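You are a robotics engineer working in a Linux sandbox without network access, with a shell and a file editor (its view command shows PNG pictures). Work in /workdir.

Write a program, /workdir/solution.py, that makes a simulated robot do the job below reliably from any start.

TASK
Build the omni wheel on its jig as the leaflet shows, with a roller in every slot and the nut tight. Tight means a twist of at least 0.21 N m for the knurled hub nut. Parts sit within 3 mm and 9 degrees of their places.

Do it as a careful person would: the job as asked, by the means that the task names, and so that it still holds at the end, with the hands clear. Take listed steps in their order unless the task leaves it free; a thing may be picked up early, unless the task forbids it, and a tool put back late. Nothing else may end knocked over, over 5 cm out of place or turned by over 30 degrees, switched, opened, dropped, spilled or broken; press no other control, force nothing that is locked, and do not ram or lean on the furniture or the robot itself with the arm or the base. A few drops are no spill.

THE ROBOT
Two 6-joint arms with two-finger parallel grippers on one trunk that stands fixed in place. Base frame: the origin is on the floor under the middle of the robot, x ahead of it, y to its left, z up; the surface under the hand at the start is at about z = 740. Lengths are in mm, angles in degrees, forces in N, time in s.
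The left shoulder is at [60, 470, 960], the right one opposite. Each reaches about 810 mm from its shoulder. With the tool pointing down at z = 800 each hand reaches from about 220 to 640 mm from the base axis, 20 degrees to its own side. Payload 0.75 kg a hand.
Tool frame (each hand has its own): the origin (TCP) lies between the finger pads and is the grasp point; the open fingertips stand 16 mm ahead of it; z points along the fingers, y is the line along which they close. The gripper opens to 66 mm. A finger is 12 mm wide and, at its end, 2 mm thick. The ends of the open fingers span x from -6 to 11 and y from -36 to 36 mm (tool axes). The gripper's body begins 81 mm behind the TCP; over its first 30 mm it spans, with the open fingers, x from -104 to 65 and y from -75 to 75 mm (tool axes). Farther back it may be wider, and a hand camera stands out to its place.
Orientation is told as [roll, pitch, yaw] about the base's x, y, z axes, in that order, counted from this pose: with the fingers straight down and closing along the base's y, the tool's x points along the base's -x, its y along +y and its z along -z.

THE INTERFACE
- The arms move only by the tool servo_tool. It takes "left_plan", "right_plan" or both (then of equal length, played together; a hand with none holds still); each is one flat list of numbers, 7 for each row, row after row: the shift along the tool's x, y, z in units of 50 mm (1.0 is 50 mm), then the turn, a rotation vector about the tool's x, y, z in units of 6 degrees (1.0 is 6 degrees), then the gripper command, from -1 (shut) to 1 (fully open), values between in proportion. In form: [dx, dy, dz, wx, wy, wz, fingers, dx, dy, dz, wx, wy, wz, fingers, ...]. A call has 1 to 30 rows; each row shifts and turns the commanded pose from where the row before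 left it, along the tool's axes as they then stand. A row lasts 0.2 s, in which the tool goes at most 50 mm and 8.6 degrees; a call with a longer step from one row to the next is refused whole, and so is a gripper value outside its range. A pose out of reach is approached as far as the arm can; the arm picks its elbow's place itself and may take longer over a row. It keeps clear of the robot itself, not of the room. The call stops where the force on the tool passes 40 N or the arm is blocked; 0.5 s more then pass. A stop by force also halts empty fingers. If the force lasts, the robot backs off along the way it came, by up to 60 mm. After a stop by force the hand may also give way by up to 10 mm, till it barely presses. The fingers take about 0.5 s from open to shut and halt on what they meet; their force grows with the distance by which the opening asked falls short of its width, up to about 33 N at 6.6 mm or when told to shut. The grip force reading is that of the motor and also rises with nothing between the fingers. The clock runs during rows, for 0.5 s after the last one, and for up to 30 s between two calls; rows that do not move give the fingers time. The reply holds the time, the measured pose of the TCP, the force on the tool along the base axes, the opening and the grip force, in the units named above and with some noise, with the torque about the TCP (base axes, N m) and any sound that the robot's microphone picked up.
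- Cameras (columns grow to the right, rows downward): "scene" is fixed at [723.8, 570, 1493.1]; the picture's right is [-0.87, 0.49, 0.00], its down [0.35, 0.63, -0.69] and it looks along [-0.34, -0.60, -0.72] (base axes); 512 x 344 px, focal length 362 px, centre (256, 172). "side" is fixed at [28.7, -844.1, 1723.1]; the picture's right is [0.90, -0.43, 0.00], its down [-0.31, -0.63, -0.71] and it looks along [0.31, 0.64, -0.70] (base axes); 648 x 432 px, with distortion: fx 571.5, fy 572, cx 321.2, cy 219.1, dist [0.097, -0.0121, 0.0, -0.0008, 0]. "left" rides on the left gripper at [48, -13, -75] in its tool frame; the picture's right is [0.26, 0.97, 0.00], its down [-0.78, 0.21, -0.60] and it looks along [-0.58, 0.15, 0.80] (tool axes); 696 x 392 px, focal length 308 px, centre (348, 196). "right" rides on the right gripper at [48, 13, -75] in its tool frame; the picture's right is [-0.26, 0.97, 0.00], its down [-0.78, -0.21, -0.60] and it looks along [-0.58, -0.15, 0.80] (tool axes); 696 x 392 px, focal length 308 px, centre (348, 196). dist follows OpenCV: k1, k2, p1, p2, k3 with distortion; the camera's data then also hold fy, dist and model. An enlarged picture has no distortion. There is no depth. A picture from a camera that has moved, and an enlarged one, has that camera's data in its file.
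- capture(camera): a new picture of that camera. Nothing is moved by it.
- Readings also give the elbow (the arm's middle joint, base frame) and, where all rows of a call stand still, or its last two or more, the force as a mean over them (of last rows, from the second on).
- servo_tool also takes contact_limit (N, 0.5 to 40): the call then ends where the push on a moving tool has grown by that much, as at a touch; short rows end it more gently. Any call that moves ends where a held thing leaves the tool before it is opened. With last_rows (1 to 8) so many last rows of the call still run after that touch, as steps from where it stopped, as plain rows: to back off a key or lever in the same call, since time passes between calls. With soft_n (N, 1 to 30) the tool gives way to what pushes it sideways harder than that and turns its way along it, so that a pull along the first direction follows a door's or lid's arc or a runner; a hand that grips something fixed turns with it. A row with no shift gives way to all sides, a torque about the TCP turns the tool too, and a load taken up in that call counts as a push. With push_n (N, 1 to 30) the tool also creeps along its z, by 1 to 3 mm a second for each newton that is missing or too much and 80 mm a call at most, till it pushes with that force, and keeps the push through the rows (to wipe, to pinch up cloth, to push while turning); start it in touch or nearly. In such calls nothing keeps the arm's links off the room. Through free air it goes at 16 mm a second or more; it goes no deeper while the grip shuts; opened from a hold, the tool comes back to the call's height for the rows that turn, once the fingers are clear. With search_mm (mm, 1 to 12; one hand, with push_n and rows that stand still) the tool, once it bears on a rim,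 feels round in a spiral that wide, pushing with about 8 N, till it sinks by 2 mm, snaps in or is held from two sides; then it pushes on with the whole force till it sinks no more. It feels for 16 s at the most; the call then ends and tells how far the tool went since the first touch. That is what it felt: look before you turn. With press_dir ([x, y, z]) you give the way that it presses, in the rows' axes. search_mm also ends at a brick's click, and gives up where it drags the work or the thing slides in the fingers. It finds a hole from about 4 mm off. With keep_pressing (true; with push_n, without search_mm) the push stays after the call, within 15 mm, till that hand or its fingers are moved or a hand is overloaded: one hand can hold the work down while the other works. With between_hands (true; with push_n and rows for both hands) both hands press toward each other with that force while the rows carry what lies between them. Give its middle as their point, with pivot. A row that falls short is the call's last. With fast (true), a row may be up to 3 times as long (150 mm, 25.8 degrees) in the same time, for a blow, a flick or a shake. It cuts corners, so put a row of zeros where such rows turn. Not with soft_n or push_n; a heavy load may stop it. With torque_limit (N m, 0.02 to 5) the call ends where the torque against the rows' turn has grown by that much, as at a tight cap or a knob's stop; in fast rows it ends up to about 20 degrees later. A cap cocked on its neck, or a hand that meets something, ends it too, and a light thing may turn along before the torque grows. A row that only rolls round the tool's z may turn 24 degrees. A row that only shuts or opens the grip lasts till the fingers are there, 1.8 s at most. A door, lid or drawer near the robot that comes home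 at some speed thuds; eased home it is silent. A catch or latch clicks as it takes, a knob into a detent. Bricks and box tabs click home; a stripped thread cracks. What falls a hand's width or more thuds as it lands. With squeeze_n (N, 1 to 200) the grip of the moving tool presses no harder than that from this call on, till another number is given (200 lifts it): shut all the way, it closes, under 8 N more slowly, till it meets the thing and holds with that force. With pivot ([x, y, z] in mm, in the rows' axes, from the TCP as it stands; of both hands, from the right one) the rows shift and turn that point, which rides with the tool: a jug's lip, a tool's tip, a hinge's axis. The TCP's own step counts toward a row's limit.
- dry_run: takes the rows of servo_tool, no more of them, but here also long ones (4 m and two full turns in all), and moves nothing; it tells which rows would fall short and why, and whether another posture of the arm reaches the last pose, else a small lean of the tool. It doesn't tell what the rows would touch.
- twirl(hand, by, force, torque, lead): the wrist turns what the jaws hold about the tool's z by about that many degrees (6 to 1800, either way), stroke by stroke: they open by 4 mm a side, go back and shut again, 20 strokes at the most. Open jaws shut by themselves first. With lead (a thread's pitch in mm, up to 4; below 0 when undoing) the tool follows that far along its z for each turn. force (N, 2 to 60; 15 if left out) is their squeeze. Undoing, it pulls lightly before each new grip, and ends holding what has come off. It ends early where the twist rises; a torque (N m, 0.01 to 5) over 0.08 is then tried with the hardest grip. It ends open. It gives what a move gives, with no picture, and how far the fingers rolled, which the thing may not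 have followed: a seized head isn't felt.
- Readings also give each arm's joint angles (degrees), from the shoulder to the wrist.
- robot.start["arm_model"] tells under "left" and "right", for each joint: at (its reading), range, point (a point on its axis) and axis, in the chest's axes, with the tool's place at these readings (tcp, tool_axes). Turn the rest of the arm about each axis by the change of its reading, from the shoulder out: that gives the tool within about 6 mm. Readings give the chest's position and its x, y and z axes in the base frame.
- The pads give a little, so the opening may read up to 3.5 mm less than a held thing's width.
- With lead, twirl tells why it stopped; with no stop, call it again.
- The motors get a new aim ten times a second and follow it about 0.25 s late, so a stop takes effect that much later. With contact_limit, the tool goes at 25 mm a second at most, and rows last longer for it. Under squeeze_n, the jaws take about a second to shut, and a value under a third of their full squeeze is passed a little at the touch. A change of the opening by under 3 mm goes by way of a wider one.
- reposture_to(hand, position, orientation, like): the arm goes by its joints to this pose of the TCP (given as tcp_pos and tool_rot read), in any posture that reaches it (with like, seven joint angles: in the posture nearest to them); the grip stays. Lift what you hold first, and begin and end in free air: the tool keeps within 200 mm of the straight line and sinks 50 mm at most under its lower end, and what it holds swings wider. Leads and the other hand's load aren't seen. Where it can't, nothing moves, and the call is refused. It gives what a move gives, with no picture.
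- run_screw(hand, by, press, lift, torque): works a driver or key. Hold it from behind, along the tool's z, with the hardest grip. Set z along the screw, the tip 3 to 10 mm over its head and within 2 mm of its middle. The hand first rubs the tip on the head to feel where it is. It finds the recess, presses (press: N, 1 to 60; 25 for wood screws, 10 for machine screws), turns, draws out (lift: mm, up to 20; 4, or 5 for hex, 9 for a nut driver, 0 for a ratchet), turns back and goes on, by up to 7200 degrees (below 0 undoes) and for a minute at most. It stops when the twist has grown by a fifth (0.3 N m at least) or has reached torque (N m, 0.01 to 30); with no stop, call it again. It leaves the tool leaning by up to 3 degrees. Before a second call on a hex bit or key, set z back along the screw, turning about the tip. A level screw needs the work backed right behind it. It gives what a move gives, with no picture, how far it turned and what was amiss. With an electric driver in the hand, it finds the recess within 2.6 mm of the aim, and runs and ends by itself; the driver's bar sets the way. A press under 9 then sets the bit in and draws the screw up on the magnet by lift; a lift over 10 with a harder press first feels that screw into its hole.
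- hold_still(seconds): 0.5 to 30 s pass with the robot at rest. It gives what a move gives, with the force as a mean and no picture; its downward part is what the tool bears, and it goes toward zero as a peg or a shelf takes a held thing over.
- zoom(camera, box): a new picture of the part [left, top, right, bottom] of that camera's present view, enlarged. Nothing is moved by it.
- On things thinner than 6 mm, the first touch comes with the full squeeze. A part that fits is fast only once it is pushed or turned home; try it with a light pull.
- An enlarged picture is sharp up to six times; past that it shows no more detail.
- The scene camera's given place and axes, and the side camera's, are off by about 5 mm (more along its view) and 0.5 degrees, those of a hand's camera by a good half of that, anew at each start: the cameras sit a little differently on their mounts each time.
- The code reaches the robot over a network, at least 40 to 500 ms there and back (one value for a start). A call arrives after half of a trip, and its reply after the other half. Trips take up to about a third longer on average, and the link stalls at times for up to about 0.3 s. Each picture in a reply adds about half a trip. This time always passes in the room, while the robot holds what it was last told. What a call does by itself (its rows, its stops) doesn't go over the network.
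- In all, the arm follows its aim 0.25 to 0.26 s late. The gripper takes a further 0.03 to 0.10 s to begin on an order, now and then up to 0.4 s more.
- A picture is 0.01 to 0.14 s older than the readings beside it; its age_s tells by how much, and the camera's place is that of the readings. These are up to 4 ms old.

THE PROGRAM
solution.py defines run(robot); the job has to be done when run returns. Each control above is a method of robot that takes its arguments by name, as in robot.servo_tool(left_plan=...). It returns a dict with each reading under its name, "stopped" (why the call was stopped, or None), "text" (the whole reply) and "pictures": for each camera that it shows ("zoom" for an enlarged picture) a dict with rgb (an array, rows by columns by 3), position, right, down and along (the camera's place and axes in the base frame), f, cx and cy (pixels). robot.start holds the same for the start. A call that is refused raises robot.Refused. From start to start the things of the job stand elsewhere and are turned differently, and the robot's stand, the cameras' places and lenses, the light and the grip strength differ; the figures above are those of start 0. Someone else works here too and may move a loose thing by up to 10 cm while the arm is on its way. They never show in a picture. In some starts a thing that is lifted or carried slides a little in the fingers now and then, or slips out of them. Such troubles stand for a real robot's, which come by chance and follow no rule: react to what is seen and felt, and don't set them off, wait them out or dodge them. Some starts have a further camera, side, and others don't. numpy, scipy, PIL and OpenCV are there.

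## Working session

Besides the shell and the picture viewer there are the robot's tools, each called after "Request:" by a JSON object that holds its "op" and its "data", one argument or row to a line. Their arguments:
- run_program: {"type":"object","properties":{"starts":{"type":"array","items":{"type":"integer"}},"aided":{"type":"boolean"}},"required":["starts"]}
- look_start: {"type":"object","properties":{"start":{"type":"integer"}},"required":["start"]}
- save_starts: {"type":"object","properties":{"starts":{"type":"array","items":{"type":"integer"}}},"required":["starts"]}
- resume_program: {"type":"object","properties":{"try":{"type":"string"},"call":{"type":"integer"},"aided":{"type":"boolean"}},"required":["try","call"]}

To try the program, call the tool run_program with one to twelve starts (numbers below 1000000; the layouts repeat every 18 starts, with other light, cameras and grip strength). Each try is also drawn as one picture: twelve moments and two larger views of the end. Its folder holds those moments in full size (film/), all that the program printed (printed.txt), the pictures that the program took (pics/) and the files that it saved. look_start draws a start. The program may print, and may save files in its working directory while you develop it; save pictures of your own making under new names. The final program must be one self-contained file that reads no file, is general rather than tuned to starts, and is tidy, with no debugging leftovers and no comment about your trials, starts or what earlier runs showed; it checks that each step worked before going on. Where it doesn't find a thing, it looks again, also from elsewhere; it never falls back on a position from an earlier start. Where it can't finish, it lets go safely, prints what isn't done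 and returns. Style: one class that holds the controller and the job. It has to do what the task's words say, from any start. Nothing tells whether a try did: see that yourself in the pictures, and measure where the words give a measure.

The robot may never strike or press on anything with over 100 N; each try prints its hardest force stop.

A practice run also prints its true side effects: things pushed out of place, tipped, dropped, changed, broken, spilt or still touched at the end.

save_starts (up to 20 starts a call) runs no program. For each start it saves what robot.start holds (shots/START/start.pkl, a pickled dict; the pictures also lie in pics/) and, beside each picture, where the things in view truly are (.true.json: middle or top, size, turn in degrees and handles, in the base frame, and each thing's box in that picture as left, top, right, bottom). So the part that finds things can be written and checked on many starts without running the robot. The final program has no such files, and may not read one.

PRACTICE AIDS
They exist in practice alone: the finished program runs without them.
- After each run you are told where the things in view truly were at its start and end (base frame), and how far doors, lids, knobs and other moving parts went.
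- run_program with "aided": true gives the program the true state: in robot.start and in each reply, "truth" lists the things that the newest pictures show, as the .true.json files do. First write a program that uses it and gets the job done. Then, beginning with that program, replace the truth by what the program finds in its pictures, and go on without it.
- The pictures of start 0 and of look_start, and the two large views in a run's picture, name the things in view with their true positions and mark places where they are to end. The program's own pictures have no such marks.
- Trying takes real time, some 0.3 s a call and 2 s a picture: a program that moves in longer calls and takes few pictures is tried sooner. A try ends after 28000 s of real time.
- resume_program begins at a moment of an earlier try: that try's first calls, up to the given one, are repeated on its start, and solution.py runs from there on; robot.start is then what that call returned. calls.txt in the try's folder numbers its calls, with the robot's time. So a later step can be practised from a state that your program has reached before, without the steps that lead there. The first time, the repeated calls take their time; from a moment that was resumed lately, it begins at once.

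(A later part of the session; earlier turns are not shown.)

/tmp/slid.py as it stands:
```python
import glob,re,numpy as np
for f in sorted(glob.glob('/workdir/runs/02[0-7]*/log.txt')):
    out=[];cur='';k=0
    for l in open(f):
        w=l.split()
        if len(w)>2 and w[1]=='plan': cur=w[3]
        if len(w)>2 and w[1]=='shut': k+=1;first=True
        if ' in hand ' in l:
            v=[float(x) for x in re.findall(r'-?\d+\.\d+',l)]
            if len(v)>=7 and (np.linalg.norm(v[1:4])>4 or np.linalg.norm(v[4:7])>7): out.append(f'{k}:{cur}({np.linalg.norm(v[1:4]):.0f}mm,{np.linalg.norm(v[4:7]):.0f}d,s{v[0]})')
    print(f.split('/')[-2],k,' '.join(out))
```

Request:
{"op": "run_program", "data": {
  "starts": [100,101,102,103,104,105,106,107,108,109,110,111]
}}

```text
start 100: the program ran to its end; ended at 1367 s after 740 calls; force stops 0; side effects: none; picture: runs/028_start100/film.png
truly, at the start (base frame, mm): hexagon hub middle [416.0, -57.0, 773.0], turned -105.0 degrees; slotted plate middle [621.0, 194.0, 748.0], turned -81.0 degrees; spoked plate middle [531.0, -173.0, 750.0], turned -101.0 degrees; clamp collar middle [468.0, 28.0, 744.0], turned -80.0 degrees; rubber roller middle [416.0, 321.0, 756.0], turned -98.0 degrees; rubber roller middle [409.0, 273.0, 756.0], turned -98.0 degrees; rubber roller middle [403.0, 226.0, 756.0], turned -98.0 degrees; rubber roller middle [471.0, 314.0, 756.0], turned -98.0 degrees; rubber roller middle [465.0, 266.0, 756.0], turned -98.0 degrees; rubber roller middle [458.0, 218.0, 756.0], turned -98.0 degrees; rubber roller middle [339.0, -196.0, 756.0], turned -92.0 degrees; rubber roller middle [337.0, -244.0, 756.0], turned -92.0 degrees; rubber roller middle [336.0, -292.0, 756.0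], turned -92.0 degrees; rubber roller middle [395.0, -198.0, 756.0], turned -92.0 degrees; rubber roller middle [393.0, -246.0, 756.0], turned -92.0 degrees; rubber roller middle [392.0, -293.0, 756.0], turned -92.0 degrees
truly, at the end (base frame, mm): hexagon hub middle [565.0, 0.0, 782.0], turned -33.0 degrees; slotted plate middle [565.0, 0.0, 767.0], turned -31.0 degrees; spoked plate middle [565.0, 0.0, 785.0], turned -30.0 degrees; clamp collar middle [565.0, 0.0, 799.0], turned -123.0 degrees; rubber roller middle [617.0, 0.0, 771.0], turned -91.0 degrees; rubber roller middle [610.0, 25.0, 771.0], turned -61.0 degrees; rubber roller middle [591.0, 44.0, 771.0], turned -31.0 degrees; rubber roller middle [565.0, 51.0, 771.0], turned 0.0 degrees; rubber roller middle [539.0, 44.0, 771.0], turned -150.0 degrees; rubber roller middle [520.0, 25.0, 771.0], turned 59.0 degrees; rubber roller middle [539.0, -45.0, 771.0], turned -31.0 degrees; rubber roller middle [591.0, -45.0, 771.0], turned -151.0 degrees; rubber roller middle [610.0, -26.0, 771.0], turned 59.0 degrees; rubber roller middle [513.0, 0.0, 771.0], turned 90.0 degrees; rubber roller middle [519.0, -25.0, 771.0], turned -60.0 degrees; rubber roller middle [565.0, -52.0, 771.0], turned 180.0 degrees
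Setback: the roller at 240 degrees does not sit in its place
Setback: the roller at -60 degrees is no longer in its place
The wheel is built and its nut is tight.
real 2741

start 101: the program ran to its end; ended at 1175 s after 628 calls; force stops 0; side effects: none; picture: runs/028_start101/film.png
truly, at the start (base frame, mm): hexagon hub middle [471.0, -8.0, 773.0], turned -94.0 degrees; slotted plate middle [630.0, 174.0, 748.0], turned -75.0 degrees; spoked plate middle [593.0, -164.0, 750.0], turned -72.0 degrees; clamp collar middle [416.0, 133.0, 744.0], turned -60.0 degrees; rubber roller middle [379.0, 310.0, 756.0], turned -100.0 degrees; rubber roller middle [371.0, 263.0, 756.0], turned -100.0 degrees; rubber roller middle [363.0, 215.0, 756.0], turned -100.0 degrees; rubber roller middle [434.0, 301.0, 756.0], turned -100.0 degrees; rubber roller middle [426.0, 253.0, 756.0], turned -100.0 degrees; rubber roller middle [418.0, 206.0, 756.0], turned -100.0 degrees; rubber roller middle [392.0, -204.0, 756.0], turned -94.0 degrees; rubber roller middle [389.0, -252.0, 756.0], turned -94.0 degrees; rubber roller middle [385.0, -300.0, 756.0], turned -94.0 degrees; rubber roller middle [448.0, -208.0, 756.0], turned -94.0 degrees; rubber roller middle [445.0, -256.0, 756.0], turned -94.0 degrees; rubber roller middle [441.0, -304.0, 756.0], turned -94.0 degrees
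truly, at the end (base frame, mm): hexagon hub middle [565.0, 0.0, 782.0], turned -151.0 degrees; slotted plate middle [565.0, 0.0, 767.0], turned -89.0 degrees; spoked plate middle [565.0, 0.0, 785.0], turned -28.0 degrees; clamp collar middle [565.0, 0.0, 799.0], turned -15.0 degrees; rubber roller middle [609.0, 26.0, 771.0], turned -59.0 degrees; rubber roller middle [590.0, 45.0, 771.0], turned -29.0 degrees; rubber roller middle [563.0, 52.0, 771.0], turned 1.0 degrees; rubber roller middle [538.0, 44.0, 771.0], turned 31.0 degrees; rubber roller middle [519.0, 25.0, 771.0], turned 61.0 degrees; rubber roller middle [512.0, -1.0, 771.0], turned 91.0 degrees; rubber roller middle [566.0, -51.0, 771.0], turned 1.0 degrees; rubber roller middle [610.0, -24.0, 771.0], turned -118.0 degrees; rubber roller middle [617.0, 1.0, 771.0], turned 92.0 degrees; rubber roller middle [520.0, -27.0, 771.0], turned -58.0 degrees; rubber roller middle [540.0, -45.0, 771.0], turned 152.0 degrees; rubber roller middle [592.0, -44.0, 771.0], turned -149.0 degrees
The wheel is built and its nut is tight.
real 2415

start 102: the program ran to its end; ended at 1202 s after 662 calls; force stops 0; side effects: none; picture: runs/028_start102/film.png
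truly, at the start (base frame, mm): hexagon hub middle [493.0, -124.0, 773.0], turned -81.0 degrees; slotted plate middle [634.0, 215.0, 748.0], turned -78.0 degrees; spoked plate middle [637.0, -223.0, 750.0], turned -93.0 degrees; clamp collar middle [444.0, 124.0, 744.0], turned -52.0 degrees; rubber roller middle [454.0, 332.0, 756.0], turned -94.0 degrees; rubber roller middle [451.0, 284.0, 756.0], turned -94.0 degrees; rubber roller middle [448.0, 236.0, 756.0], turned -94.0 degrees; rubber roller middle [510.0, 328.0, 756.0], turned -94.0 degrees; rubber roller middle [507.0, 280.0, 756.0], turned -94.0 degrees; rubber roller middle [504.0, 233.0, 756.0], turned -94.0 degrees; rubber roller middle [379.0, -225.0, 756.0], turned -94.0 degrees; rubber roller middle [375.0, -273.0, 756.0], turned -94.0 degrees; rubber roller middle [372.0, -321.0, 756.0], turned -94.0 degrees; rubber roller middle [435.0, -230.0, 756.0], turned -94.0 degrees; rubber roller middle [431.0, -278.0, 756.0], turned -94.0 degrees; rubber roller middle [427.0, -325.0, 756.0], turned -94.0 degrees
truly, at the end (base frame, mm): hexagon hub middle [565.0, 0.0, 782.0], turned -154.0 degrees; slotted plate middle [565.0, 0.0, 767.0], turned -91.0 degrees; spoked plate middle [566.0, -1.0, 785.0], turned -61.0 degrees; clamp collar middle [566.0, 0.0, 799.0], turned -128.0 degrees; rubber roller middle [610.0, 25.0, 771.0], turned -62.0 degrees; rubber roller middle [592.0, 45.0, 771.0], turned -31.0 degrees; rubber roller middle [566.0, 51.0, 771.0], turned 178.0 degrees; rubber roller middle [540.0, 45.0, 771.0], turned -151.0 degrees; rubber roller middle [521.0, 26.0, 771.0], turned 59.0 degrees; rubber roller middle [513.0, 0.0, 771.0], turned 89.0 degrees; rubber roller middle [564.0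, -52.0, 771.0], turned 179.0 degrees; rubber roller middle [609.0, -27.0, 771.0], turned -121.0 degrees; rubber roller middle [617.0, -1.0, 771.0], turned -92.0 degrees; rubber roller middle [520.0, -25.0, 771.0], turned 118.0 degrees; rubber roller middle [538.0, -45.0, 771.0], turned -31.0 degrees; rubber roller middle [590.0, -46.0, 771.0], turned -151.0 degrees
Setback: the slotted plate is no longer where it was
Setback: the roller is no longer where it was
The wheel is built and its nut is tight.
real 2428

start 103: the program ran to its end; ended at 1285 s after 642 calls; force stops 0; side effects: none; picture: runs/028_start103/film.png
truly, at the start (base frame, mm): hexagon hub middle [532.0, -207.0, 773.0], turned -56.0 degrees; slotted plate middle [601.0, 171.0, 748.0], turned -74.0 degrees; spoked plate middle [649.0, -157.0, 750.0], turned -95.0 degrees; clamp collar middle [431.0, 0.0, 744.0], turned -50.0 degrees; rubber roller middle [416.0, 315.0, 756.0], turned -86.0 degrees; rubber roller middle [419.0, 267.0, 756.0], turned -86.0 degrees; rubber roller middle [423.0, 219.0, 756.0], turned -86.0 degrees; rubber roller middle [472.0, 319.0, 756.0], turned -86.0 degrees; rubber roller middle [475.0, 271.0, 756.0], turned -86.0 degrees; rubber roller middle [478.0, 223.0, 756.0], turned -86.0 degrees; rubber roller middle [399.0, -251.0, 756.0], turned -86.0 degrees; rubber roller middle [403.0, -299.0, 756.0], turned -86.0 degrees; rubber roller middle [406.0, -347.0, 756.0], turned -86.0 degrees; rubber roller middle [455.0, -247.0, 756.0], turned -86.0 degrees; rubber roller middle [459.0, -295.0, 756.0], turned -86.0 degrees; rubber roller middle [462.0, -343.0, 756.0], turned -86.0 degrees
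truly, at the end (base frame, mm): hexagon hub middle [565.0, 0.0, 782.0], turned -91.0 degrees; slotted plate middle [565.0, 0.0, 767.0], turned -30.0 degrees; spoked plate middle [564.0, 0.0, 785.0], turned -89.0 degrees; clamp collar middle [565.0, 0.0, 799.0], turned 5.0 degrees; rubber roller middle [616.0, 1.0, 771.0], turned -90.0 degrees; rubber roller middle [609.0, 26.0, 771.0], turned -59.0 degrees; rubber roller middle [564.0, 52.0, 771.0], turned -179.0 degrees; rubber roller middle [590.0, 45.0, 771.0], turned -30.0 degrees; rubber roller middle [539.0, 44.0, 771.0], turned -150.0 degrees; rubber roller middle [520.0, 25.0, 771.0], turned 60.0 degrees; rubber roller middle [565.0, -52.0, 771.0], turned 0.0 degrees; rubber roller middle [591.0, -45.0, 771.0], turned -150.0 degrees; rubber roller middle [609.0, -26.0, 771.0], turned -120.0 degrees; rubber roller middle [513.0, -1.0, 771.0], turned -90.0 degrees; rubber roller middle [520.0, -27.0, 771.0], turned -60.0 degrees; rubber roller middle [539.0, -45.0, 771.0], turned -30.0 degrees
Setback: the right arm was stopped: stopped in row 5 (right hand): the held thing left the tool; the commanded pose is now the measured one
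The wheel is built and its nut is tight.
real 2616

start 104: the program ran to its end; ended at 1295 s after 662 calls; force stops 0; side effects: none; picture: runs/028_start104/film.png
truly, at the start (base frame, mm): hexagon hub middle [542.0, -199.0, 773.0], turned -100.0 degrees; slotted plate middle [599.0, 229.0, 748.0], turned -70.0 degrees; spoked plate middle [640.0, -140.0, 750.0], turned -88.0 degrees; clamp collar middle [445.0, 140.0, 744.0], turned -58.0 degrees; rubber roller middle [415.0, 325.0, 756.0], turned -91.0 degrees; rubber roller middle [414.0, 277.0, 756.0], turned -91.0 degrees; rubber roller middle [413.0, 229.0, 756.0], turned -91.0 degrees; rubber roller middle [471.0, 324.0, 756.0], turned -91.0 degrees; rubber roller middle [470.0, 276.0, 756.0], turned -91.0 degrees; rubber roller middle [469.0, 228.0, 756.0], turned -91.0 degrees; rubber roller middle [376.0, -226.0, 756.0], turned -67.0 degrees; rubber roller middle [395.0, -271.0, 756.0], turned -67.0 degrees; rubber roller middle [414.0, -315.0, 756.0], turned -67.0 degrees; rubber roller middle [428.0, -205.0, 756.0], turned -67.0 degrees; rubber roller middle [447.0, -249.0, 756.0], turned -67.0 degrees; rubber roller middle [465.0, -293.0, 756.0], turned -67.0 degrees
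truly, at the end (base frame, mm): hexagon hub middle [565.0, 0.0, 782.0], turned -33.0 degrees; slotted plate middle [565.0, 0.0, 767.0], turned -31.0 degrees; spoked plate middle [565.0, 0.0, 785.0], turned -91.0 degrees; clamp collar middle [565.0, 0.0, 799.0], turned 42.0 degrees; rubber roller middle [610.0, 26.0, 771.0], turned -61.0 degrees; rubber roller middle [592.0, 45.0, 771.0], turned -31.0 degrees; rubber roller middle [566.0, 52.0, 771.0], turned -1.0 degrees; rubber roller middle [541.0, 45.0, 771.0], turned 29.0 degrees; rubber roller middle [521.0, 27.0, 771.0], turned -121.0 degrees; rubber roller middle [514.0, 0.0, 771.0], turned 89.0 degrees; rubber roller middle [590.0, -45.0, 771.0], turned -151.0 degrees; rubber roller middle [609.0, -27.0, 771.0], turned -121.0 degrees; rubber roller middle [617.0, -1.0, 771.0], turned 89.0 degrees; rubber roller middle [520.0, -26.0, 771.0], turned -61.0 degrees; rubber roller middle [539.0, -45.0, 771.0], turned -31.0 degrees; rubber roller middle [564.0, -52.0, 771.0], turned 179.0 degrees
Setback: the roller is no longer where it was
The wheel is built and its nut is tight.
real 2640

start 105: the program ran to its end; ended at 1360 s after 620 calls; force stops 0; side effects: none; picture: runs/028_start105/film.png
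truly, at the start (base frame, mm): hexagon hub middle [511.0, -145.0, 773.0], turned -78.0 degrees; slotted plate middle [612.0, 146.0, 748.0], turned -72.0 degrees; spoked plate middle [660.0, -131.0, 750.0], turned -102.0 degrees; clamp collar middle [423.0, 104.0, 744.0], turned -105.0 degrees; rubber roller middle [409.0, 291.0, 756.0], turned -81.0 degrees; rubber roller middle [416.0, 244.0, 756.0], turned -81.0 degrees; rubber roller middle [423.0, 196.0, 756.0], turned -81.0 degrees; rubber roller middle [464.0, 300.0, 756.0], turned -81.0 degrees; rubber roller middle [471.0, 252.0, 756.0], turned -81.0 degrees; rubber roller middle [479.0, 205.0, 756.0], turned -81.0 degrees; rubber roller middle [449.0, -256.0, 756.0], turned -80.0 degrees; rubber roller middle [457.0, -303.0, 756.0], turned -80.0 degrees; rubber roller middle [466.0, -351.0, 756.0], turned -80.0 degrees; rubber roller middle [504.0, -246.0, 756.0], turned -80.0 degrees; rubber roller middle [513.0, -293.0, 756.0], turned -80.0 degrees; rubber roller middle [521.0, -341.0, 756.0], turned -80.0 degrees
truly, at the end (base frame, mm): hexagon hub middle [565.0, 0.0, 782.0], turned -153.0 degrees; slotted plate middle [565.0, 0.0, 767.0], turned -30.0 degrees; spoked plate middle [565.0, 0.0, 785.0], turned -59.0 degrees; clamp collar middle [565.0, 0.0, 799.0], turned 134.0 degrees; rubber roller middle [609.0, 26.0, 771.0], turned -60.0 degrees; rubber roller middle [591.0, 45.0, 771.0], turned -30.0 degrees; rubber roller middle [539.0, 45.0, 771.0], turned -150.0 degrees; rubber roller middle [565.0, 52.0, 771.0], turned 1.0 degrees; rubber roller middle [520.0, 25.0, 771.0], turned -120.0 degrees; rubber roller middle [513.0, -1.0, 771.0], turned -90.0 degrees; rubber roller middle [591.0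, -45.0, 771.0], turned -148.0 degrees; rubber roller middle [610.0, -26.0, 771.0], turned -120.0 degrees; rubber roller middle [616.0, 0.0, 771.0], turned 90.0 degrees; rubber roller middle [521.0, -26.0, 771.0], turned -60.0 degrees; rubber roller middle [540.0, -45.0, 771.0], turned 150.0 degrees; rubber roller middle [565.0, -53.0, 771.0], turned -179.0 degrees
The wheel is built and its nut is tight.
real 2622

start 106: the program ran to its end; ended at 1466 s after 761 calls; force stops 0; side effects: none; picture: runs/028_start106/film.png
truly, at the start (base frame, mm): hexagon hub middle [416.0, -2.0, 773.0], turned -42.0 degrees; slotted plate middle [603.0, 182.0, 748.0], turned -100.0 degrees; spoked plate middle [636.0, -177.0, 750.0], turned -102.0 degrees; clamp collar middle [428.0, 143.0, 744.0], turned -68.0 degrees; rubber roller middle [423.0, 322.0, 756.0], turned -88.0 degrees; rubber roller middle [425.0, 274.0, 756.0], turned -88.0 degrees; rubber roller middle [427.0, 226.0, 756.0], turned -88.0 degrees; rubber roller middle [479.0, 324.0, 756.0], turned -88.0 degrees; rubber roller middle [481.0, 276.0, 756.0], turned -88.0 degrees; rubber roller middle [483.0, 228.0, 756.0], turned -88.0 degrees; rubber roller middle [431.0, -254.0, 756.0], turned -90.0 degrees; rubber roller middle [431.0, -302.0, 756.0], turned -90.0 degrees; rubber roller middle [431.0, -350.0, 756.0], turned -90.0 degrees; rubber roller middle [487.0, -254.0, 756.0], turned -90.0 degrees; rubber roller middle [487.0, -302.0, 756.0], turned -90.0 degrees; rubber roller middle [487.0, -350.0, 756.0], turned -90.0 degrees
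truly, at the end (base frame, mm): hexagon hub middle [565.0, 0.0, 782.0], turned -31.0 degrees; slotted plate middle [565.0, 0.0, 767.0], turned -150.0 degrees; spoked plate middle [565.0, 0.0, 785.0], turned -59.0 degrees; clamp collar middle [564.0, 0.0, 799.0], turned 29.0 degrees; rubber roller middle [609.0, 26.0, 771.0], turned -60.0 degrees; rubber roller middle [590.0, 45.0, 771.0], turned -30.0 degrees; rubber roller middle [565.0, 52.0, 771.0], turned 1.0 degrees; rubber roller middle [539.0, 44.0, 771.0], turned 30.0 degrees; rubber roller middle [520.0, 25.0, 771.0], turned -120.0 degrees; rubber roller middle [513.0, -1.0, 771.0], turned -90.0 degrees; rubber roller middle [591.0, -45.0, 771.0], turned -150.0 degrees; rubber roller middle [610.0, -26.0, 771.0], turned 60.0 degrees; rubber roller middle [616.0, 0.0, 771.0], turned 90.0 degrees; rubber roller middle [520.0, -26.0, 771.0], turned -60.0 degrees; rubber roller middle [540.0, -45.0, 771.0], turned -30.0 degrees; rubber roller middle [565.0, -52.0, 771.0], turned 0.0 degrees
The wheel is built and its nut is tight.
real 2977

start 107: the program ran to its end; ended at 847 s after 310 calls; force stops 0; side effects: none; picture: runs/028_start107/film.png
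truly, at the start (base frame, mm): hexagon hub middle [518.0, -186.0, 773.0], turned -44.0 degrees; slotted plate middle [637.0, 141.0, 748.0], turned -96.0 degrees; spoked plate middle [636.0, -168.0, 750.0], turned -94.0 degrees; clamp collar middle [516.0, 95.0, 744.0], turned -117.0 degrees; rubber roller middle [406.0, 346.0, 756.0], turned -91.0 degrees; rubber roller middle [405.0, 298.0, 756.0], turned -91.0 degrees; rubber roller middle [405.0, 250.0, 756.0], turned -91.0 degrees; rubber roller middle [462.0, 345.0, 756.0], turned -91.0 degrees; rubber roller middle [461.0, 297.0, 756.0], turned -91.0 degrees; rubber roller middle [461.0, 249.0, 756.0], turned -91.0 degrees; rubber roller middle [377.0, -237.0, 756.0], turned -82.0 degrees; rubber roller middle [384.0, -284.0, 756.0], turned -82.0 degrees; rubber roller middle [391.0, -332.0, 756.0], turned -82.0 degrees; rubber roller middle [433.0, -229.0, 756.0], turned -82.0 degrees; rubber roller middle [439.0, -276.0, 756.0], turned -82.0 degrees; rubber roller middle [446.0, -324.0, 756.0], turned -82.0 degrees
truly, at the end (base frame, mm): hexagon hub middle [552.0, -14.0, 766.0], turned 124.0 degrees; slotted plate middle [637.0, 141.0, 748.0], turned -96.0 degrees; spoked plate middle [636.0, -168.0, 750.0], turned -94.0 degrees; clamp collar middle [516.0, 95.0, 744.0], turned -117.0 degrees; rubber roller middle [406.0, 346.0, 756.0], turned -91.0 degrees; rubber roller middle [405.0, 298.0, 756.0], turned -91.0 degrees; rubber roller middle [405.0, 250.0, 756.0], turned -91.0 degrees; rubber roller middle [462.0, 345.0, 756.0], turned -91.0 degrees; rubber roller middle [461.0, 297.0, 756.0], turned -91.0 degrees; rubber roller middle [461.0, 249.0, 756.0], turned -91.0 degrees; rubber roller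 middle [377.0, -237.0, 756.0], turned -82.0 degrees; rubber roller middle [384.0, -284.0, 756.0], turned -82.0 degrees; rubber roller middle [391.0, -332.0, 756.0], turned -82.0 degrees; rubber roller middle [433.0, -229.0, 756.0], turned -82.0 degrees; rubber roller middle [439.0, -276.0, 756.0], turned -82.0 degrees; rubber roller middle [446.0, -324.0, 756.0], turned -82.0 degrees
Setback: the hub is no longer in the fingers
Setback: the hub does not sit in its place
Setback: no hub is to be had
Setback: no hub is to be had
Setback: no hub is to be had
Setback: no hub is to be had
Setback: no hub is to be had
Setback: no hub is to be had
Setback: no hub is to be had
Not done: mounting the hub, mounting the slotted plate, mounting the roller at 0 degrees, mounting the roller at -30 degrees, mounting the roller at -60 degrees, mounting the roller at -90 degrees, mounting the roller at 30 degrees, mounting the roller at 60 degrees, mounting the roller at 90 degrees, mounting the roller at 120 degrees, mounting the roller at 150 degrees, mounting the roller at 240 degrees, mounting the roller at 210 degrees, mounting the roller at 180 degrees, mounting the spoked plate, mounting the collar, mounting the nut, tightening the nut on a wheel that stands true
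real 1171

start 108: the program ran to its end; ended at 1280 s after 740 calls; force stops 0; side effects: none; picture: runs/028_start108/film.png
truly, at the start (base frame, mm): hexagon hub middle [530.0, -151.0, 773.0], turned -61.0 degrees; slotted plate middle [632.0, 239.0, 748.0], turned -87.0 degrees; spoked plate middle [648.0, -215.0, 750.0], turned -104.0 degrees; clamp collar middle [387.0, 38.0, 744.0], turned -128.0 degrees; rubber roller middle [393.0, 314.0, 756.0], turned -130.0 degrees; rubber roller middle [363.0, 277.0, 756.0], turned -130.0 degrees; rubber roller middle [332.0, 240.0, 756.0], turned -130.0 degrees; rubber roller middle [437.0, 278.0, 756.0], turned -130.0 degrees; rubber roller middle [406.0, 241.0, 756.0], turned -130.0 degrees; rubber roller middle [375.0, 204.0, 756.0], turned -130.0 degrees; rubber roller middle [445.0, -241.0, 756.0], turned -116.0 degrees; rubber roller middle [424.0, -285.0, 756.0], turned -116.0 degrees; rubber roller middle [403.0, -328.0, 756.0], turned -116.0 degrees; rubber roller middle [495.0, -266.0, 756.0], turned -116.0 degrees; rubber roller middle [474.0, -309.0, 756.0], turned -116.0 degrees; rubber roller middle [454.0, -352.0, 756.0], turned -116.0 degrees
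truly, at the end (base frame, mm): hexagon hub middle [565.0, 0.0, 782.0], turned -32.0 degrees; slotted plate middle [565.0, 0.0, 767.0], turned -89.0 degrees; spoked plate middle [565.0, -1.0, 785.0], turned -59.0 degrees; clamp collar middle [565.0, 0.0, 799.0], turned 164.0 degrees; rubber roller middle [564.0, 51.0, 771.0], turned 1.0 degrees; rubber roller middle [590.0, 45.0, 771.0], turned 151.0 degrees; rubber roller middle [609.0, 27.0, 771.0], turned 121.0 degrees; rubber roller middle [513.0, -1.0, 771.0], turned -89.0 degrees; rubber roller middle [520.0, 25.0, 771.0], turned 61.0 degrees; rubber roller middle [539.0, 44.0, 771.0], turned 31.0 degrees; rubber roller middle [540.0, -46.0, 771.0], turned -29.0 degrees; rubber roller middle [610.0, -26.0, 771.0], turned -119.0 degrees; rubber roller middle [616.0, 1.0, 771.0], turned -89.0 degrees; rubber roller middle [521.0, -27.0, 771.0], turned -59.0 degrees; rubber roller middle [566.0, -52.0, 771.0], turned -179.0 degrees; rubber roller middle [591.0, -45.0, 771.0], turned -149.0 degrees
Setback: the slotted plate is no longer where it was
Setback: the roller is no longer where it was
The wheel is built and its nut is tight.
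real 2640

start 109: the program ran to its end; ended at 1381 s after 669 calls; force stops 0; side effects: none; picture: runs/028_start109/film.png
truly, at the start (base frame, mm): hexagon hub middle [428.0, -129.0, 773.0], turned -112.0 degrees; slotted plate middle [628.0, 200.0, 748.0], turned -78.0 degrees; spoked plate middle [648.0, -189.0, 750.0], turned -95.0 degrees; clamp collar middle [468.0, 49.0, 744.0], turned -93.0 degrees; rubber roller middle [415.0, 299.0, 756.0], turned -72.0 degrees; rubber roller middle [430.0, 253.0, 756.0], turned -72.0 degrees; rubber roller middle [445.0, 208.0, 756.0], turned -72.0 degrees; rubber roller middle [468.0, 316.0, 756.0], turned -72.0 degrees; rubber roller middle [483.0, 271.0, 756.0], turned -72.0 degrees; rubber roller middle [498.0, 225.0, 756.0], turned -72.0 degrees; rubber roller middle [435.0, -243.0, 756.0], turned -90.0 degrees; rubber roller middle [435.0, -291.0, 756.0], turned -90.0 degrees; rubber roller middle [435.0, -339.0, 756.0], turned -90.0 degrees; rubber roller middle [491.0, -243.0, 756.0], turned -90.0 degrees; rubber roller middle [491.0, -291.0, 756.0], turned -90.0 degrees; rubber roller middle [491.0, -339.0, 756.0], turned -90.0 degrees
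truly, at the end (base frame, mm): hexagon hub middle [565.0, 0.0, 782.0], turned -33.0 degrees; slotted plate middle [565.0, 0.0, 767.0], turned -30.0 degrees; spoked plate middle [565.0, 0.0, 785.0], turned -59.0 degrees; clamp collar middle [565.0, 0.0, 799.0], turned -120.0 degrees; rubber roller middle [610.0, 27.0, 771.0], turned -61.0 degrees; rubber roller middle [590.0, 45.0, 771.0], turned -30.0 degrees; rubber roller middle [539.0, 45.0, 771.0], turned -150.0 degrees; rubber roller middle [565.0, 52.0, 771.0], turned 1.0 degrees; rubber roller middle [520.0, 26.0, 771.0], turned 60.0 degrees; rubber roller middle [514.0, -1.0, 771.0], turned -90.0 degrees; rubber roller middle [591.0, -45.0, 771.0], turned -148.0 degrees; rubber roller middle [610.0, -26.0, 771.0], turned -120.0 degrees; rubber roller middle [617.0, 0.0, 771.0], turned 90.0 degrees; rubber roller middle [521.0, -26.0, 771.0], turned -60.0 degrees; rubber roller middle [540.0, -45.0, 771.0], turned -30.0 degrees; rubber roller middle [566.0, -52.0, 771.0], turned 1.0 degrees
The wheel is built and its nut is tight.
real 2613

start 110: the program ran to its end; ended at 1304 s after 672 calls; force stops 0; side effects: none; picture: runs/028_start110/film.png
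truly, at the start (base frame, mm): hexagon hub middle [441.0, -31.0, 773.0], turned -80.0 degrees; slotted plate middle [631.0, 217.0, 748.0], turned -84.0 degrees; spoked plate middle [643.0, -184.0, 750.0], turned -97.0 degrees; clamp collar middle [415.0, 30.0, 744.0], turned -108.0 degrees; rubber roller middle [431.0, 313.0, 756.0], turned -109.0 degrees; rubber roller middle [416.0, 267.0, 756.0], turned -109.0 degrees; rubber roller middle [401.0, 222.0, 756.0], turned -109.0 degrees; rubber roller middle [484.0, 295.0, 756.0], turned -109.0 degrees; rubber roller middle [469.0, 249.0, 756.0], turned -109.0 degrees; rubber roller middle [454.0, 204.0, 756.0], turned -109.0 degrees; rubber roller middle [391.0, -257.0, 756.0], turned -67.0 degrees; rubber roller middle [410.0, -301.0, 756.0], turned -67.0 degrees; rubber roller middle [428.0, -345.0, 756.0], turned -67.0 degrees; rubber roller middle [442.0, -235.0, 756.0], turned -67.0 degrees; rubber roller middle [461.0, -279.0, 756.0], turned -67.0 degrees; rubber roller middle [480.0, -323.0, 756.0], turned -67.0 degrees
truly, at the end (base frame, mm): hexagon hub middle [565.0, 0.0, 782.0], turned -34.0 degrees; slotted plate middle [565.0, 0.0, 767.0], turned -152.0 degrees; spoked plate middle [566.0, 0.0, 785.0], turned -61.0 degrees; clamp collar middle [566.0, 0.0, 799.0], turned -154.0 degrees; rubber roller middle [611.0, 25.0, 771.0], turned -62.0 degrees; rubber roller middle [592.0, 44.0, 771.0], turned -32.0 degrees; rubber roller middle [567.0, 51.0, 771.0], turned -1.0 degrees; rubber roller middle [541.0, 45.0, 771.0], turned 28.0 degrees; rubber roller middle [521.0, 27.0, 771.0], turned -122.0 degrees; rubber roller middle [514.0, 1.0, 771.0], turned 88.0 degrees; rubber roller middle [590.0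, -46.0, 771.0], turned 29.0 degrees; rubber roller middle [617.0, -1.0, 771.0], turned 88.0 degrees; rubber roller middle [609.0, -28.0, 771.0], turned -121.0 degrees; rubber roller middle [520.0, -25.0, 771.0], turned -62.0 degrees; rubber roller middle [564.0, -53.0, 771.0], turned 178.0 degrees; rubber roller middle [538.0, -45.0, 771.0], turned -32.0 degrees
The wheel is built and its nut is tight.
real 2542

start 111: the program ran to its end; ended at 1434 s after 745 calls; force stops 0; side effects: none; picture: runs/028_start111/film.png
truly, at the start (base frame, mm): hexagon hub middle [396.0, -118.0, 773.0], turned -99.0 degrees; slotted plate middle [639.0, 201.0, 748.0], turned -103.0 degrees; spoked plate middle [613.0, -157.0, 750.0], turned -93.0 degrees; clamp collar middle [372.0, -4.0, 744.0], turned -57.0 degrees; rubber roller middle [399.0, 305.0, 756.0], turned -64.0 degrees; rubber roller middle [420.0, 261.0, 756.0], turned -64.0 degrees; rubber roller middle [441.0, 218.0, 756.0], turned -64.0 degrees; rubber roller middle [450.0, 329.0, 756.0], turned -64.0 degrees; rubber roller middle [470.0, 286.0, 756.0], turned -64.0 degrees; rubber roller middle [491.0, 242.0, 756.0], turned -64.0 degrees; rubber roller middle [442.0, -206.0, 756.0], turned -90.0 degrees; rubber roller middle [442.0, -254.0, 756.0], turned -90.0 degrees; rubber roller middle [443.0, -302.0, 756.0], turned -90.0 degrees; rubber roller middle [498.0, -205.0, 756.0], turned -90.0 degrees; rubber roller middle [498.0, -253.0, 756.0], turned -90.0 degrees; rubber roller middle [499.0, -301.0, 756.0], turned -90.0 degrees
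truly, at the end (base frame, mm): hexagon hub middle [565.0, 0.0, 782.0], turned 148.0 degrees; slotted plate middle [565.0, 0.0, 767.0], turned -151.0 degrees; spoked plate middle [565.0, 0.0, 785.0], turned -90.0 degrees; clamp collar middle [565.0, -1.0, 799.0], turned 0.0 degrees; rubber roller middle [610.0, 25.0, 771.0], turned -61.0 degrees; rubber roller middle [565.0, 52.0, 771.0], turned 179.0 degrees; rubber roller middle [520.0, 26.0, 771.0], turned 59.0 degrees; rubber roller middle [591.0, 45.0, 771.0], turned -31.0 degrees; rubber roller middle [539.0, 45.0, 771.0], turned -150.0 degrees; rubber roller middle [512.0, 0.0, 771.0], turned 90.0 degrees; rubber roller middle [519.0, -26.0, 771.0], turned -59.0 degrees; rubber roller middle [610.0, -26.0, 771.0], turned -120.0 degrees; rubber roller middle [616.0, -1.0, 771.0], turned 90.0 degrees; rubber roller middle [538.0, -44.0, 771.0], turned 149.0 degrees; rubber roller middle [565.0, -52.0, 771.0], turned 0.0 degrees; rubber roller middle [591.0, -45.0, 771.0], turned -151.0 degrees
Setback: the roller does not go in
Setback: the spoked plate is no longer where it was
The wheel is built and its nut is tight.
real 2804
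```

```bash
cd /workdir; cp solution.py old/sol_028.py; grep -n -B14 -A6 -m1 SETBACK runs/028_start107/log.txt | cut -c1-170; echo; grep -B7 -A14 SETBACK runs/028_start103/log.txt | cut -c1-170; echo; grep -B12 -A16 SETBACK runs/028_start100/log.txt | cut -c1-170;echo;  grep -B32 -A3 -m1 SETBACK runs/028_start111/log.txt | grep -v -E 'settle|refine'| cut -c1-170
```

```text
27-18 recognise roller 8 [463.76 249.17] 0.67 1.00 0.76
28-18 recognise roller 9 [407.55 249.71] 0.74 0.82 0.83
29-18 recognise roller 10 [408.16 297.08] 0.69 1.00 0.79
30-18 recognise roller 11 [464.00 344.00] 0.69 1.00 0.79
31-18 recognise roller 12 [464.00 298.00] 0.65 1.00 0.78
32-22 refine {jig:0.74}
33-22 checkpoint hub
34-22 plan right hub 6.32 4.00 0.00 30.00 [43.65 50.51 72.82 -37.33 62.35 111.56]
35-25 locate hub 0.81 0.86 0.62 [518.93 -189.29 0.00]
36-27 locate hub 0.77 1.00 0.49 [519.19 -189.36 0.01]
37-27 settle 0 0.51
38-30 settle 2 0.73
39-30 grasp [-0.43 0.42 0.04 -0.54 0.93 0.20]
40-31 shut 15.50 14.90
41:33 SETBACK the hub is no longer in the fingers
42-38 sits hub 0.17 [-0.76 -1.06 -0.89] 2.28
43-38 SETBACK the hub does not sit in its place
44-40 checkpoint hub
45-42 recognise hub [740.00 -124.00] 0.34 0.81 0.82
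46-42 recognise hub [734.00 84.00] 0.28 1.00 0.70
47-42 recognise hub [758.00 192.00] 0.26 1.00 0.83

391 plan right nut 6.18 4.00 0.00 44.00 [20.96 55.88 68.80 51.22 60.17 -107.62]
393 locate nut 0.71 0.79 0.88 [529.32 -136.55 -0.00]
395 locate nut 0.86 1.00 0.67 [529.24 -136.38 -0.00]
396 settle 1 0.52
397 settle 0 0.62
397 grasp [-0.21 -0.40 -0.15 0.74 0.35 -0.43]
398 shut 29.50 12.80
399 SETBACK the right arm was stopped: stopped in row 5 (right hand): the held thing left the tool; the commanded pose is now the measured one
403 checkpoint nut
405 recognise nut [528.00 -140.00] 0.93 1.00 0.93
405 plan right nut 6.18 4.00 0.00 44.00 [20.82 56.19 68.12 50.99 60.53 -107.38]
407 locate nut 0.73 0.77 0.88 [530.72 -137.30 -0.00]
409 locate nut 0.90 1.00 0.69 [530.64 -137.23 -0.00]
410 settle 1 0.45
411 settle 0 0.66
411 grasp [-1.05 0.10 -0.29 0.31 -0.38 0.05]
412 shut 29.00 15.20
416 refine {jig:0.84 spoked plate:0.82 hub:0.69 nut:0.70}
416 in hand 0.70 [2.52 0.02 0.82 -0.15 -0.36 -0.06] 0.36
422 settle 5 0.52
423 gate 5 0.60 [-0.96 0.13 0.02 0.13 0.66 -0.04] [-4.80 -4.50 2.90]
423 down 0.60 [-0.96 0.13 0.02 0.13 0.66 -0.04]

318 gate 11 9.06 [2.54 -2.24 -3.08 0.71 -0.24 -0.16] [-2.90 -2.30 3.00]
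321 refine {jig:0.70 slotted plate:0.84 hub:0.79 roller 1:0.70}
321 in hand 0.70 [-2.91 -0.06 -1.85 0.28 -0.10 -0.15] 0.26
327 settle 5 0.88
328 gate 11 9.38 [1.52 -3.10 -3.50 1.25 0.02 -0.05] [-5.70 -5.00 2.30]
331 refine {jig:0.69 slotted plate:0.83 hub:0.77 roller 1:0.69}
331 in hand 0.69 [-2.87 -0.06 -1.90 0.54 -0.19 -0.10] 0.26
339 settle 7 1.57
340 gate 11 5.74 [0.09 -0.78 -0.55 0.81 0.17 0.25] [-8.40 -8.00 4.30]
342 down -0.04 [2.64 -0.00 0.83 0.65 0.33 0.49]
346 follow slotted plate 0.26 0.80
346 sits roller 1 0.74 [0.42 2.44 4.44] 1.45
346 SETBACK the roller at 240 degrees does not sit in its place
349 checkpoint roller at 240 degrees
349 plan right roller 1 6.32 4.00 0.00 34.00 [43.16 60.57 43.87 -3.99 59.39 -91.44]
351 locate roller 1 0.79 1.00 0.94 [533.41 -41.38 35.38]
353 locate roller 1 0.74 1.00 0.88 [533.40 -41.34 35.39]
355 settle 2 0.44
358 settle 2 0.70
358 grasp [-0.69 0.37 0.38 0.38 -0.23 -0.19]
359 shut 18.60 11.90
363 refine {jig:0.62 slotted plate:0.83 hub:0.70 roller 1:0.73}
363 in hand 0.73 [-0.19 -0.12 -0.77 -0.01 -0.21 0.20] 0.26
365 settle 1 0.77
366 gate 11 5.33 [0.41 0.02 -0.19 0.60 0.17 -0.01] [-9.80 -10.00 2.00]
368 down 0.74 [0.63 -0.66 -0.41 0.70 0.27 0.04]
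372 sits roller 1 0.68 [0.57 0.73 -0.31] 0.06
372 checkpoint roller at 210 degrees
372 plan right roller 4 6.01 4.00 0.00 34.00 [29.00 27.82 112.89 15.70 35.13 108.45]
--
411 refine {jig:0.95 slotted plate:0.83 hub:0.71 roller 3:0.70}
411 in hand 0.70 [0.16 -0.04 -1.62 0.26 -0.24 0.14] 0.42
413 settle 1 0.70
414 gate 11 6.38 [0.11 0.56 -1.35 -0.07 -0.44 0.32] [-4.10 -4.50 1.80]
415 down -0.23 [-0.46 -0.48 -0.06 0.14 -0.63 0.25]
419 sits roller 3 0.66 [0.37 -0.15 -0.18] 0.04
419 checkpoint spoked plate
423 refine {jig:0.86 slotted plate:0.82 hub:0.73}
423 sits slotted plate 0.82 [-0.12 -0.13 -0.18] 0.28
423 sits roller 8 0.79 [0.32 0.38 -0.14] 0.02
423 sits roller 6 0.70 [-0.43 -0.33 -0.22] 0.03
423 sits roller 2 0.75 [0.89 0.16 3.72] 1.87
423 SETBACK the roller at -60 degrees is no longer in its place
425 checkpoint roller at -60 degrees
425 plan right roller 2 5.62 2.43 0.00 34.00 [36.38 62.34 42.74 9.10 47.31 11.55]
427 locate roller 2 0.61 0.97 0.87 [583.40 -44.64 34.77]
429 locate roller 2 0.64 0.97 0.80 [583.42 -44.60 34.76]
429 settle 0 0.45
433 settle 3 0.67
433 grasp [0.99 -0.05 0.57 -0.02 0.01 -0.01]
434 shut 18.70 13.10
438 refine {jig:0.70 slotted plate:0.82 hub:0.78 roller 2:0.68}
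438 in hand 0.68 [1.63 0.01 0.06 -0.23 -0.40 0.11] 0.27
440 settle 1 0.54
441 gate 11 8.14 [-3.84 -0.62 -0.74 -0.37 -0.92 -0.04] [-6.30 -6.10 3.70]
443 down -1.37 [-0.28 0.04 2.12 -0.06 -1.15 0.03]
447 sits roller 2 0.71 [-0.13 0.14 -0.23] 0.37
447 checkpoint spoked plate
450 refine {jig:0.92 slotted plate:0.85 hub:0.75}

122 down 0.22 [0.51 -0.06 -0.70 0.06 -0.24 -0.25]
126 sits roller 2 0.67 [-0.29 -0.63 -0.18] 0.06
126 checkpoint roller at -60 degrees
126 plan right roller 3 5.68 4.00 0.00 34.00 [20.48 34.18 107.23 58.87 36.06 -111.62]
128 locate roller 3 0.72 0.92 0.82 [438.02 -210.74 14.91]
130 locate roller 3 0.65 1.00 0.79 [437.78 -210.73 15.14]
133 grasp [-0.37 -0.08 -0.31 0.39 -0.28 -0.17]
134 shut 18.50 14.00
138 in hand 0.65 [1.38 -0.00 -0.32 0.20 -0.89 -0.21] 0.27
141 gate 11 9.17 [-2.74 0.51 -3.18 -0.64 -0.54 0.08] [-5.50 -4.00 2.30]
144 in hand 0.62 [1.67 -0.01 -0.43 0.24 -1.08 -0.11] 0.27
148 gate 11 8.50 [-3.09 -1.00 -2.16 -0.36 -0.56 0.54] [-10.10 -7.00 3.80]
151 in hand 0.65 [1.44 0.03 -0.32 0.17 -1.04 -0.05] 0.27
154 gate 11 10.19 [-4.71 0.02 -3.09 -0.60 -1.05 0.40] [-4.50 -2.50 4.00]
157 in hand 0.69 [1.51 0.01 -0.36 0.20 -1.04 -0.16] 0.26
159 gate 11 9.40 [-5.41 1.36 -1.67 -0.95 -1.50 -0.27] [-1.80 -1.50 3.60]
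162 in hand 0.67 [1.40 0.00 -0.33 0.28 -1.03 -0.21] 0.27
168 gate 11 10.11 [-5.12 0.66 -2.71 -1.05 -1.58 -0.23] [-5.70 -6.50 5.70]
171 in hand 0.65 [1.25 0.02 -0.29 0.33 -0.93 -0.27] 0.26
171 SETBACK the roller does not go in
176 follow slotted plate 0.00 0.00
176 in hand 0.67 [-0.05 0.05 0.36 0.21 -0.11 0.35] 1.64
```

```bash
cd /workdir && for s in 100 101 102 103 104 105 106 108 109 110 111; do echo "$s: $(grep -E '^[0-9]+ (turn|nut) ' runs/028_start$s/log.txt | awk '$2=="nut"{z=$4} $2=="turn" && z<55.3{s=($0~/STOP/)?"S"int($7):""; printf "%s/%d/%s%s ", z, $3, $5, s} END{print z}') grip $(grep ' turn ' runs/028_start$s/log.txt | tail -1 | sed 's/.* w //' | cut -d' ' -f2) $(grep 'checkpoint wheel' runs/028_start$s/log.txt | cut -d' ' -f4-)"; done; python3 /tmp/slid.py >/dev/null; sed -i 's/02\[0-7\]/028/' /tmp/slid.py; python3 /tmp/slid.py
```

```text
100: 55.25/84/0.30 54.95/84/0.30 54.71/84/0.30 54.52/84/0.30S14 54.40/45/0.30S28 54.36 grip 33.00 [-0.45 -0.13 35.51] 0.04 -0.00
101: 55.23/80/0.30 54.96/80/0.30 54.74/80/0.30S62 54.61/45/0.30S14 54.61 grip 32.30 [0.56 -0.49 35.51] 0.12 1.76
102: 55.20/80/0.30 54.96/80/0.30 54.81/80/0.30S57 54.83/45/0.30S8 54.77 grip 33.20 [0.31 0.66 35.78] 0.16 -1.02
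103: 55.19/78/0.30 54.98/78/0.30 54.83/78/0.30S6 54.85/45/0.30 54.79/45/0.27S1 54.74 grip 33.30 [0.17 -0.64 35.80] 0.22 0.75
104: 55.21/82/0.30 54.90/82/0.30 54.72/82/0.30 54.53/82/0.30S49 54.45/45/0.30S5 54.45 grip 33.00 [0.21 -0.09 35.55] 0.11 -0.65
105: 55.08/80/0.30 54.83/80/0.30 54.68/80/0.30S8 54.59/45/0.30S35 54.56 grip 33.10 [-0.32 -0.18 35.54] 0.14 0.90
106: 55.18/84/0.30 54.87/84/0.30 54.60/84/0.30 54.47/45/0.27 54.49/45/0.24 54.47/45/0.21S22 54.25/45/0.21 54.45/45/0.30 54.45/45/0.27 54.40/45/0.24 54.44/45/0.21S1 54.39/45/0.21S2 54.37 grip 22.30 [-0.05 -0.09 35.45] 0.05 0.90
108: 55.04/80/0.30 54.74/80/0.30 54.52/80/0.30 54.33/80/0.30 54.21/45/0.27S1 54.27/45/0.27S2 54.24 grip 33.10 [0.54 -0.20 35.48] 0.13 1.39
109: 55.21/82/0.30 54.95/82/0.30 54.71/82/0.30S64 54.56/45/0.30S30 54.52 grip 30.20 [-0.30 0.01 35.49] 0.07 0.99
110: 55.15/80/0.30 54.85/80/0.30 54.61/80/0.30 54.47/80/0.30S10 54.44/45/0.30S38 54.47 grip 30.80 [-0.09 -0.58 35.54] 0.07 -1.03
111: 55.29/80/0.30 55.02/80/0.30 54.91/45/0.27 54.83/45/0.30S9 54.79/45/0.30 54.79/45/0.27 54.79/45/0.24S12 54.80 grip 23.50 [0.21 0.10 35.88] 0.22 0.01
028_start100 19 
028_start101 17 6:roller(5mm,3d,s0.69) 15:spoked(5mm,1d,s0.74)
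028_start102 17 
028_start103 18 
028_start104 17 
028_start105 17 
028_start106 17 
028_start107 1 
028_start108 17 
028_start109 17 
028_start110 17 
028_start111 18 
```

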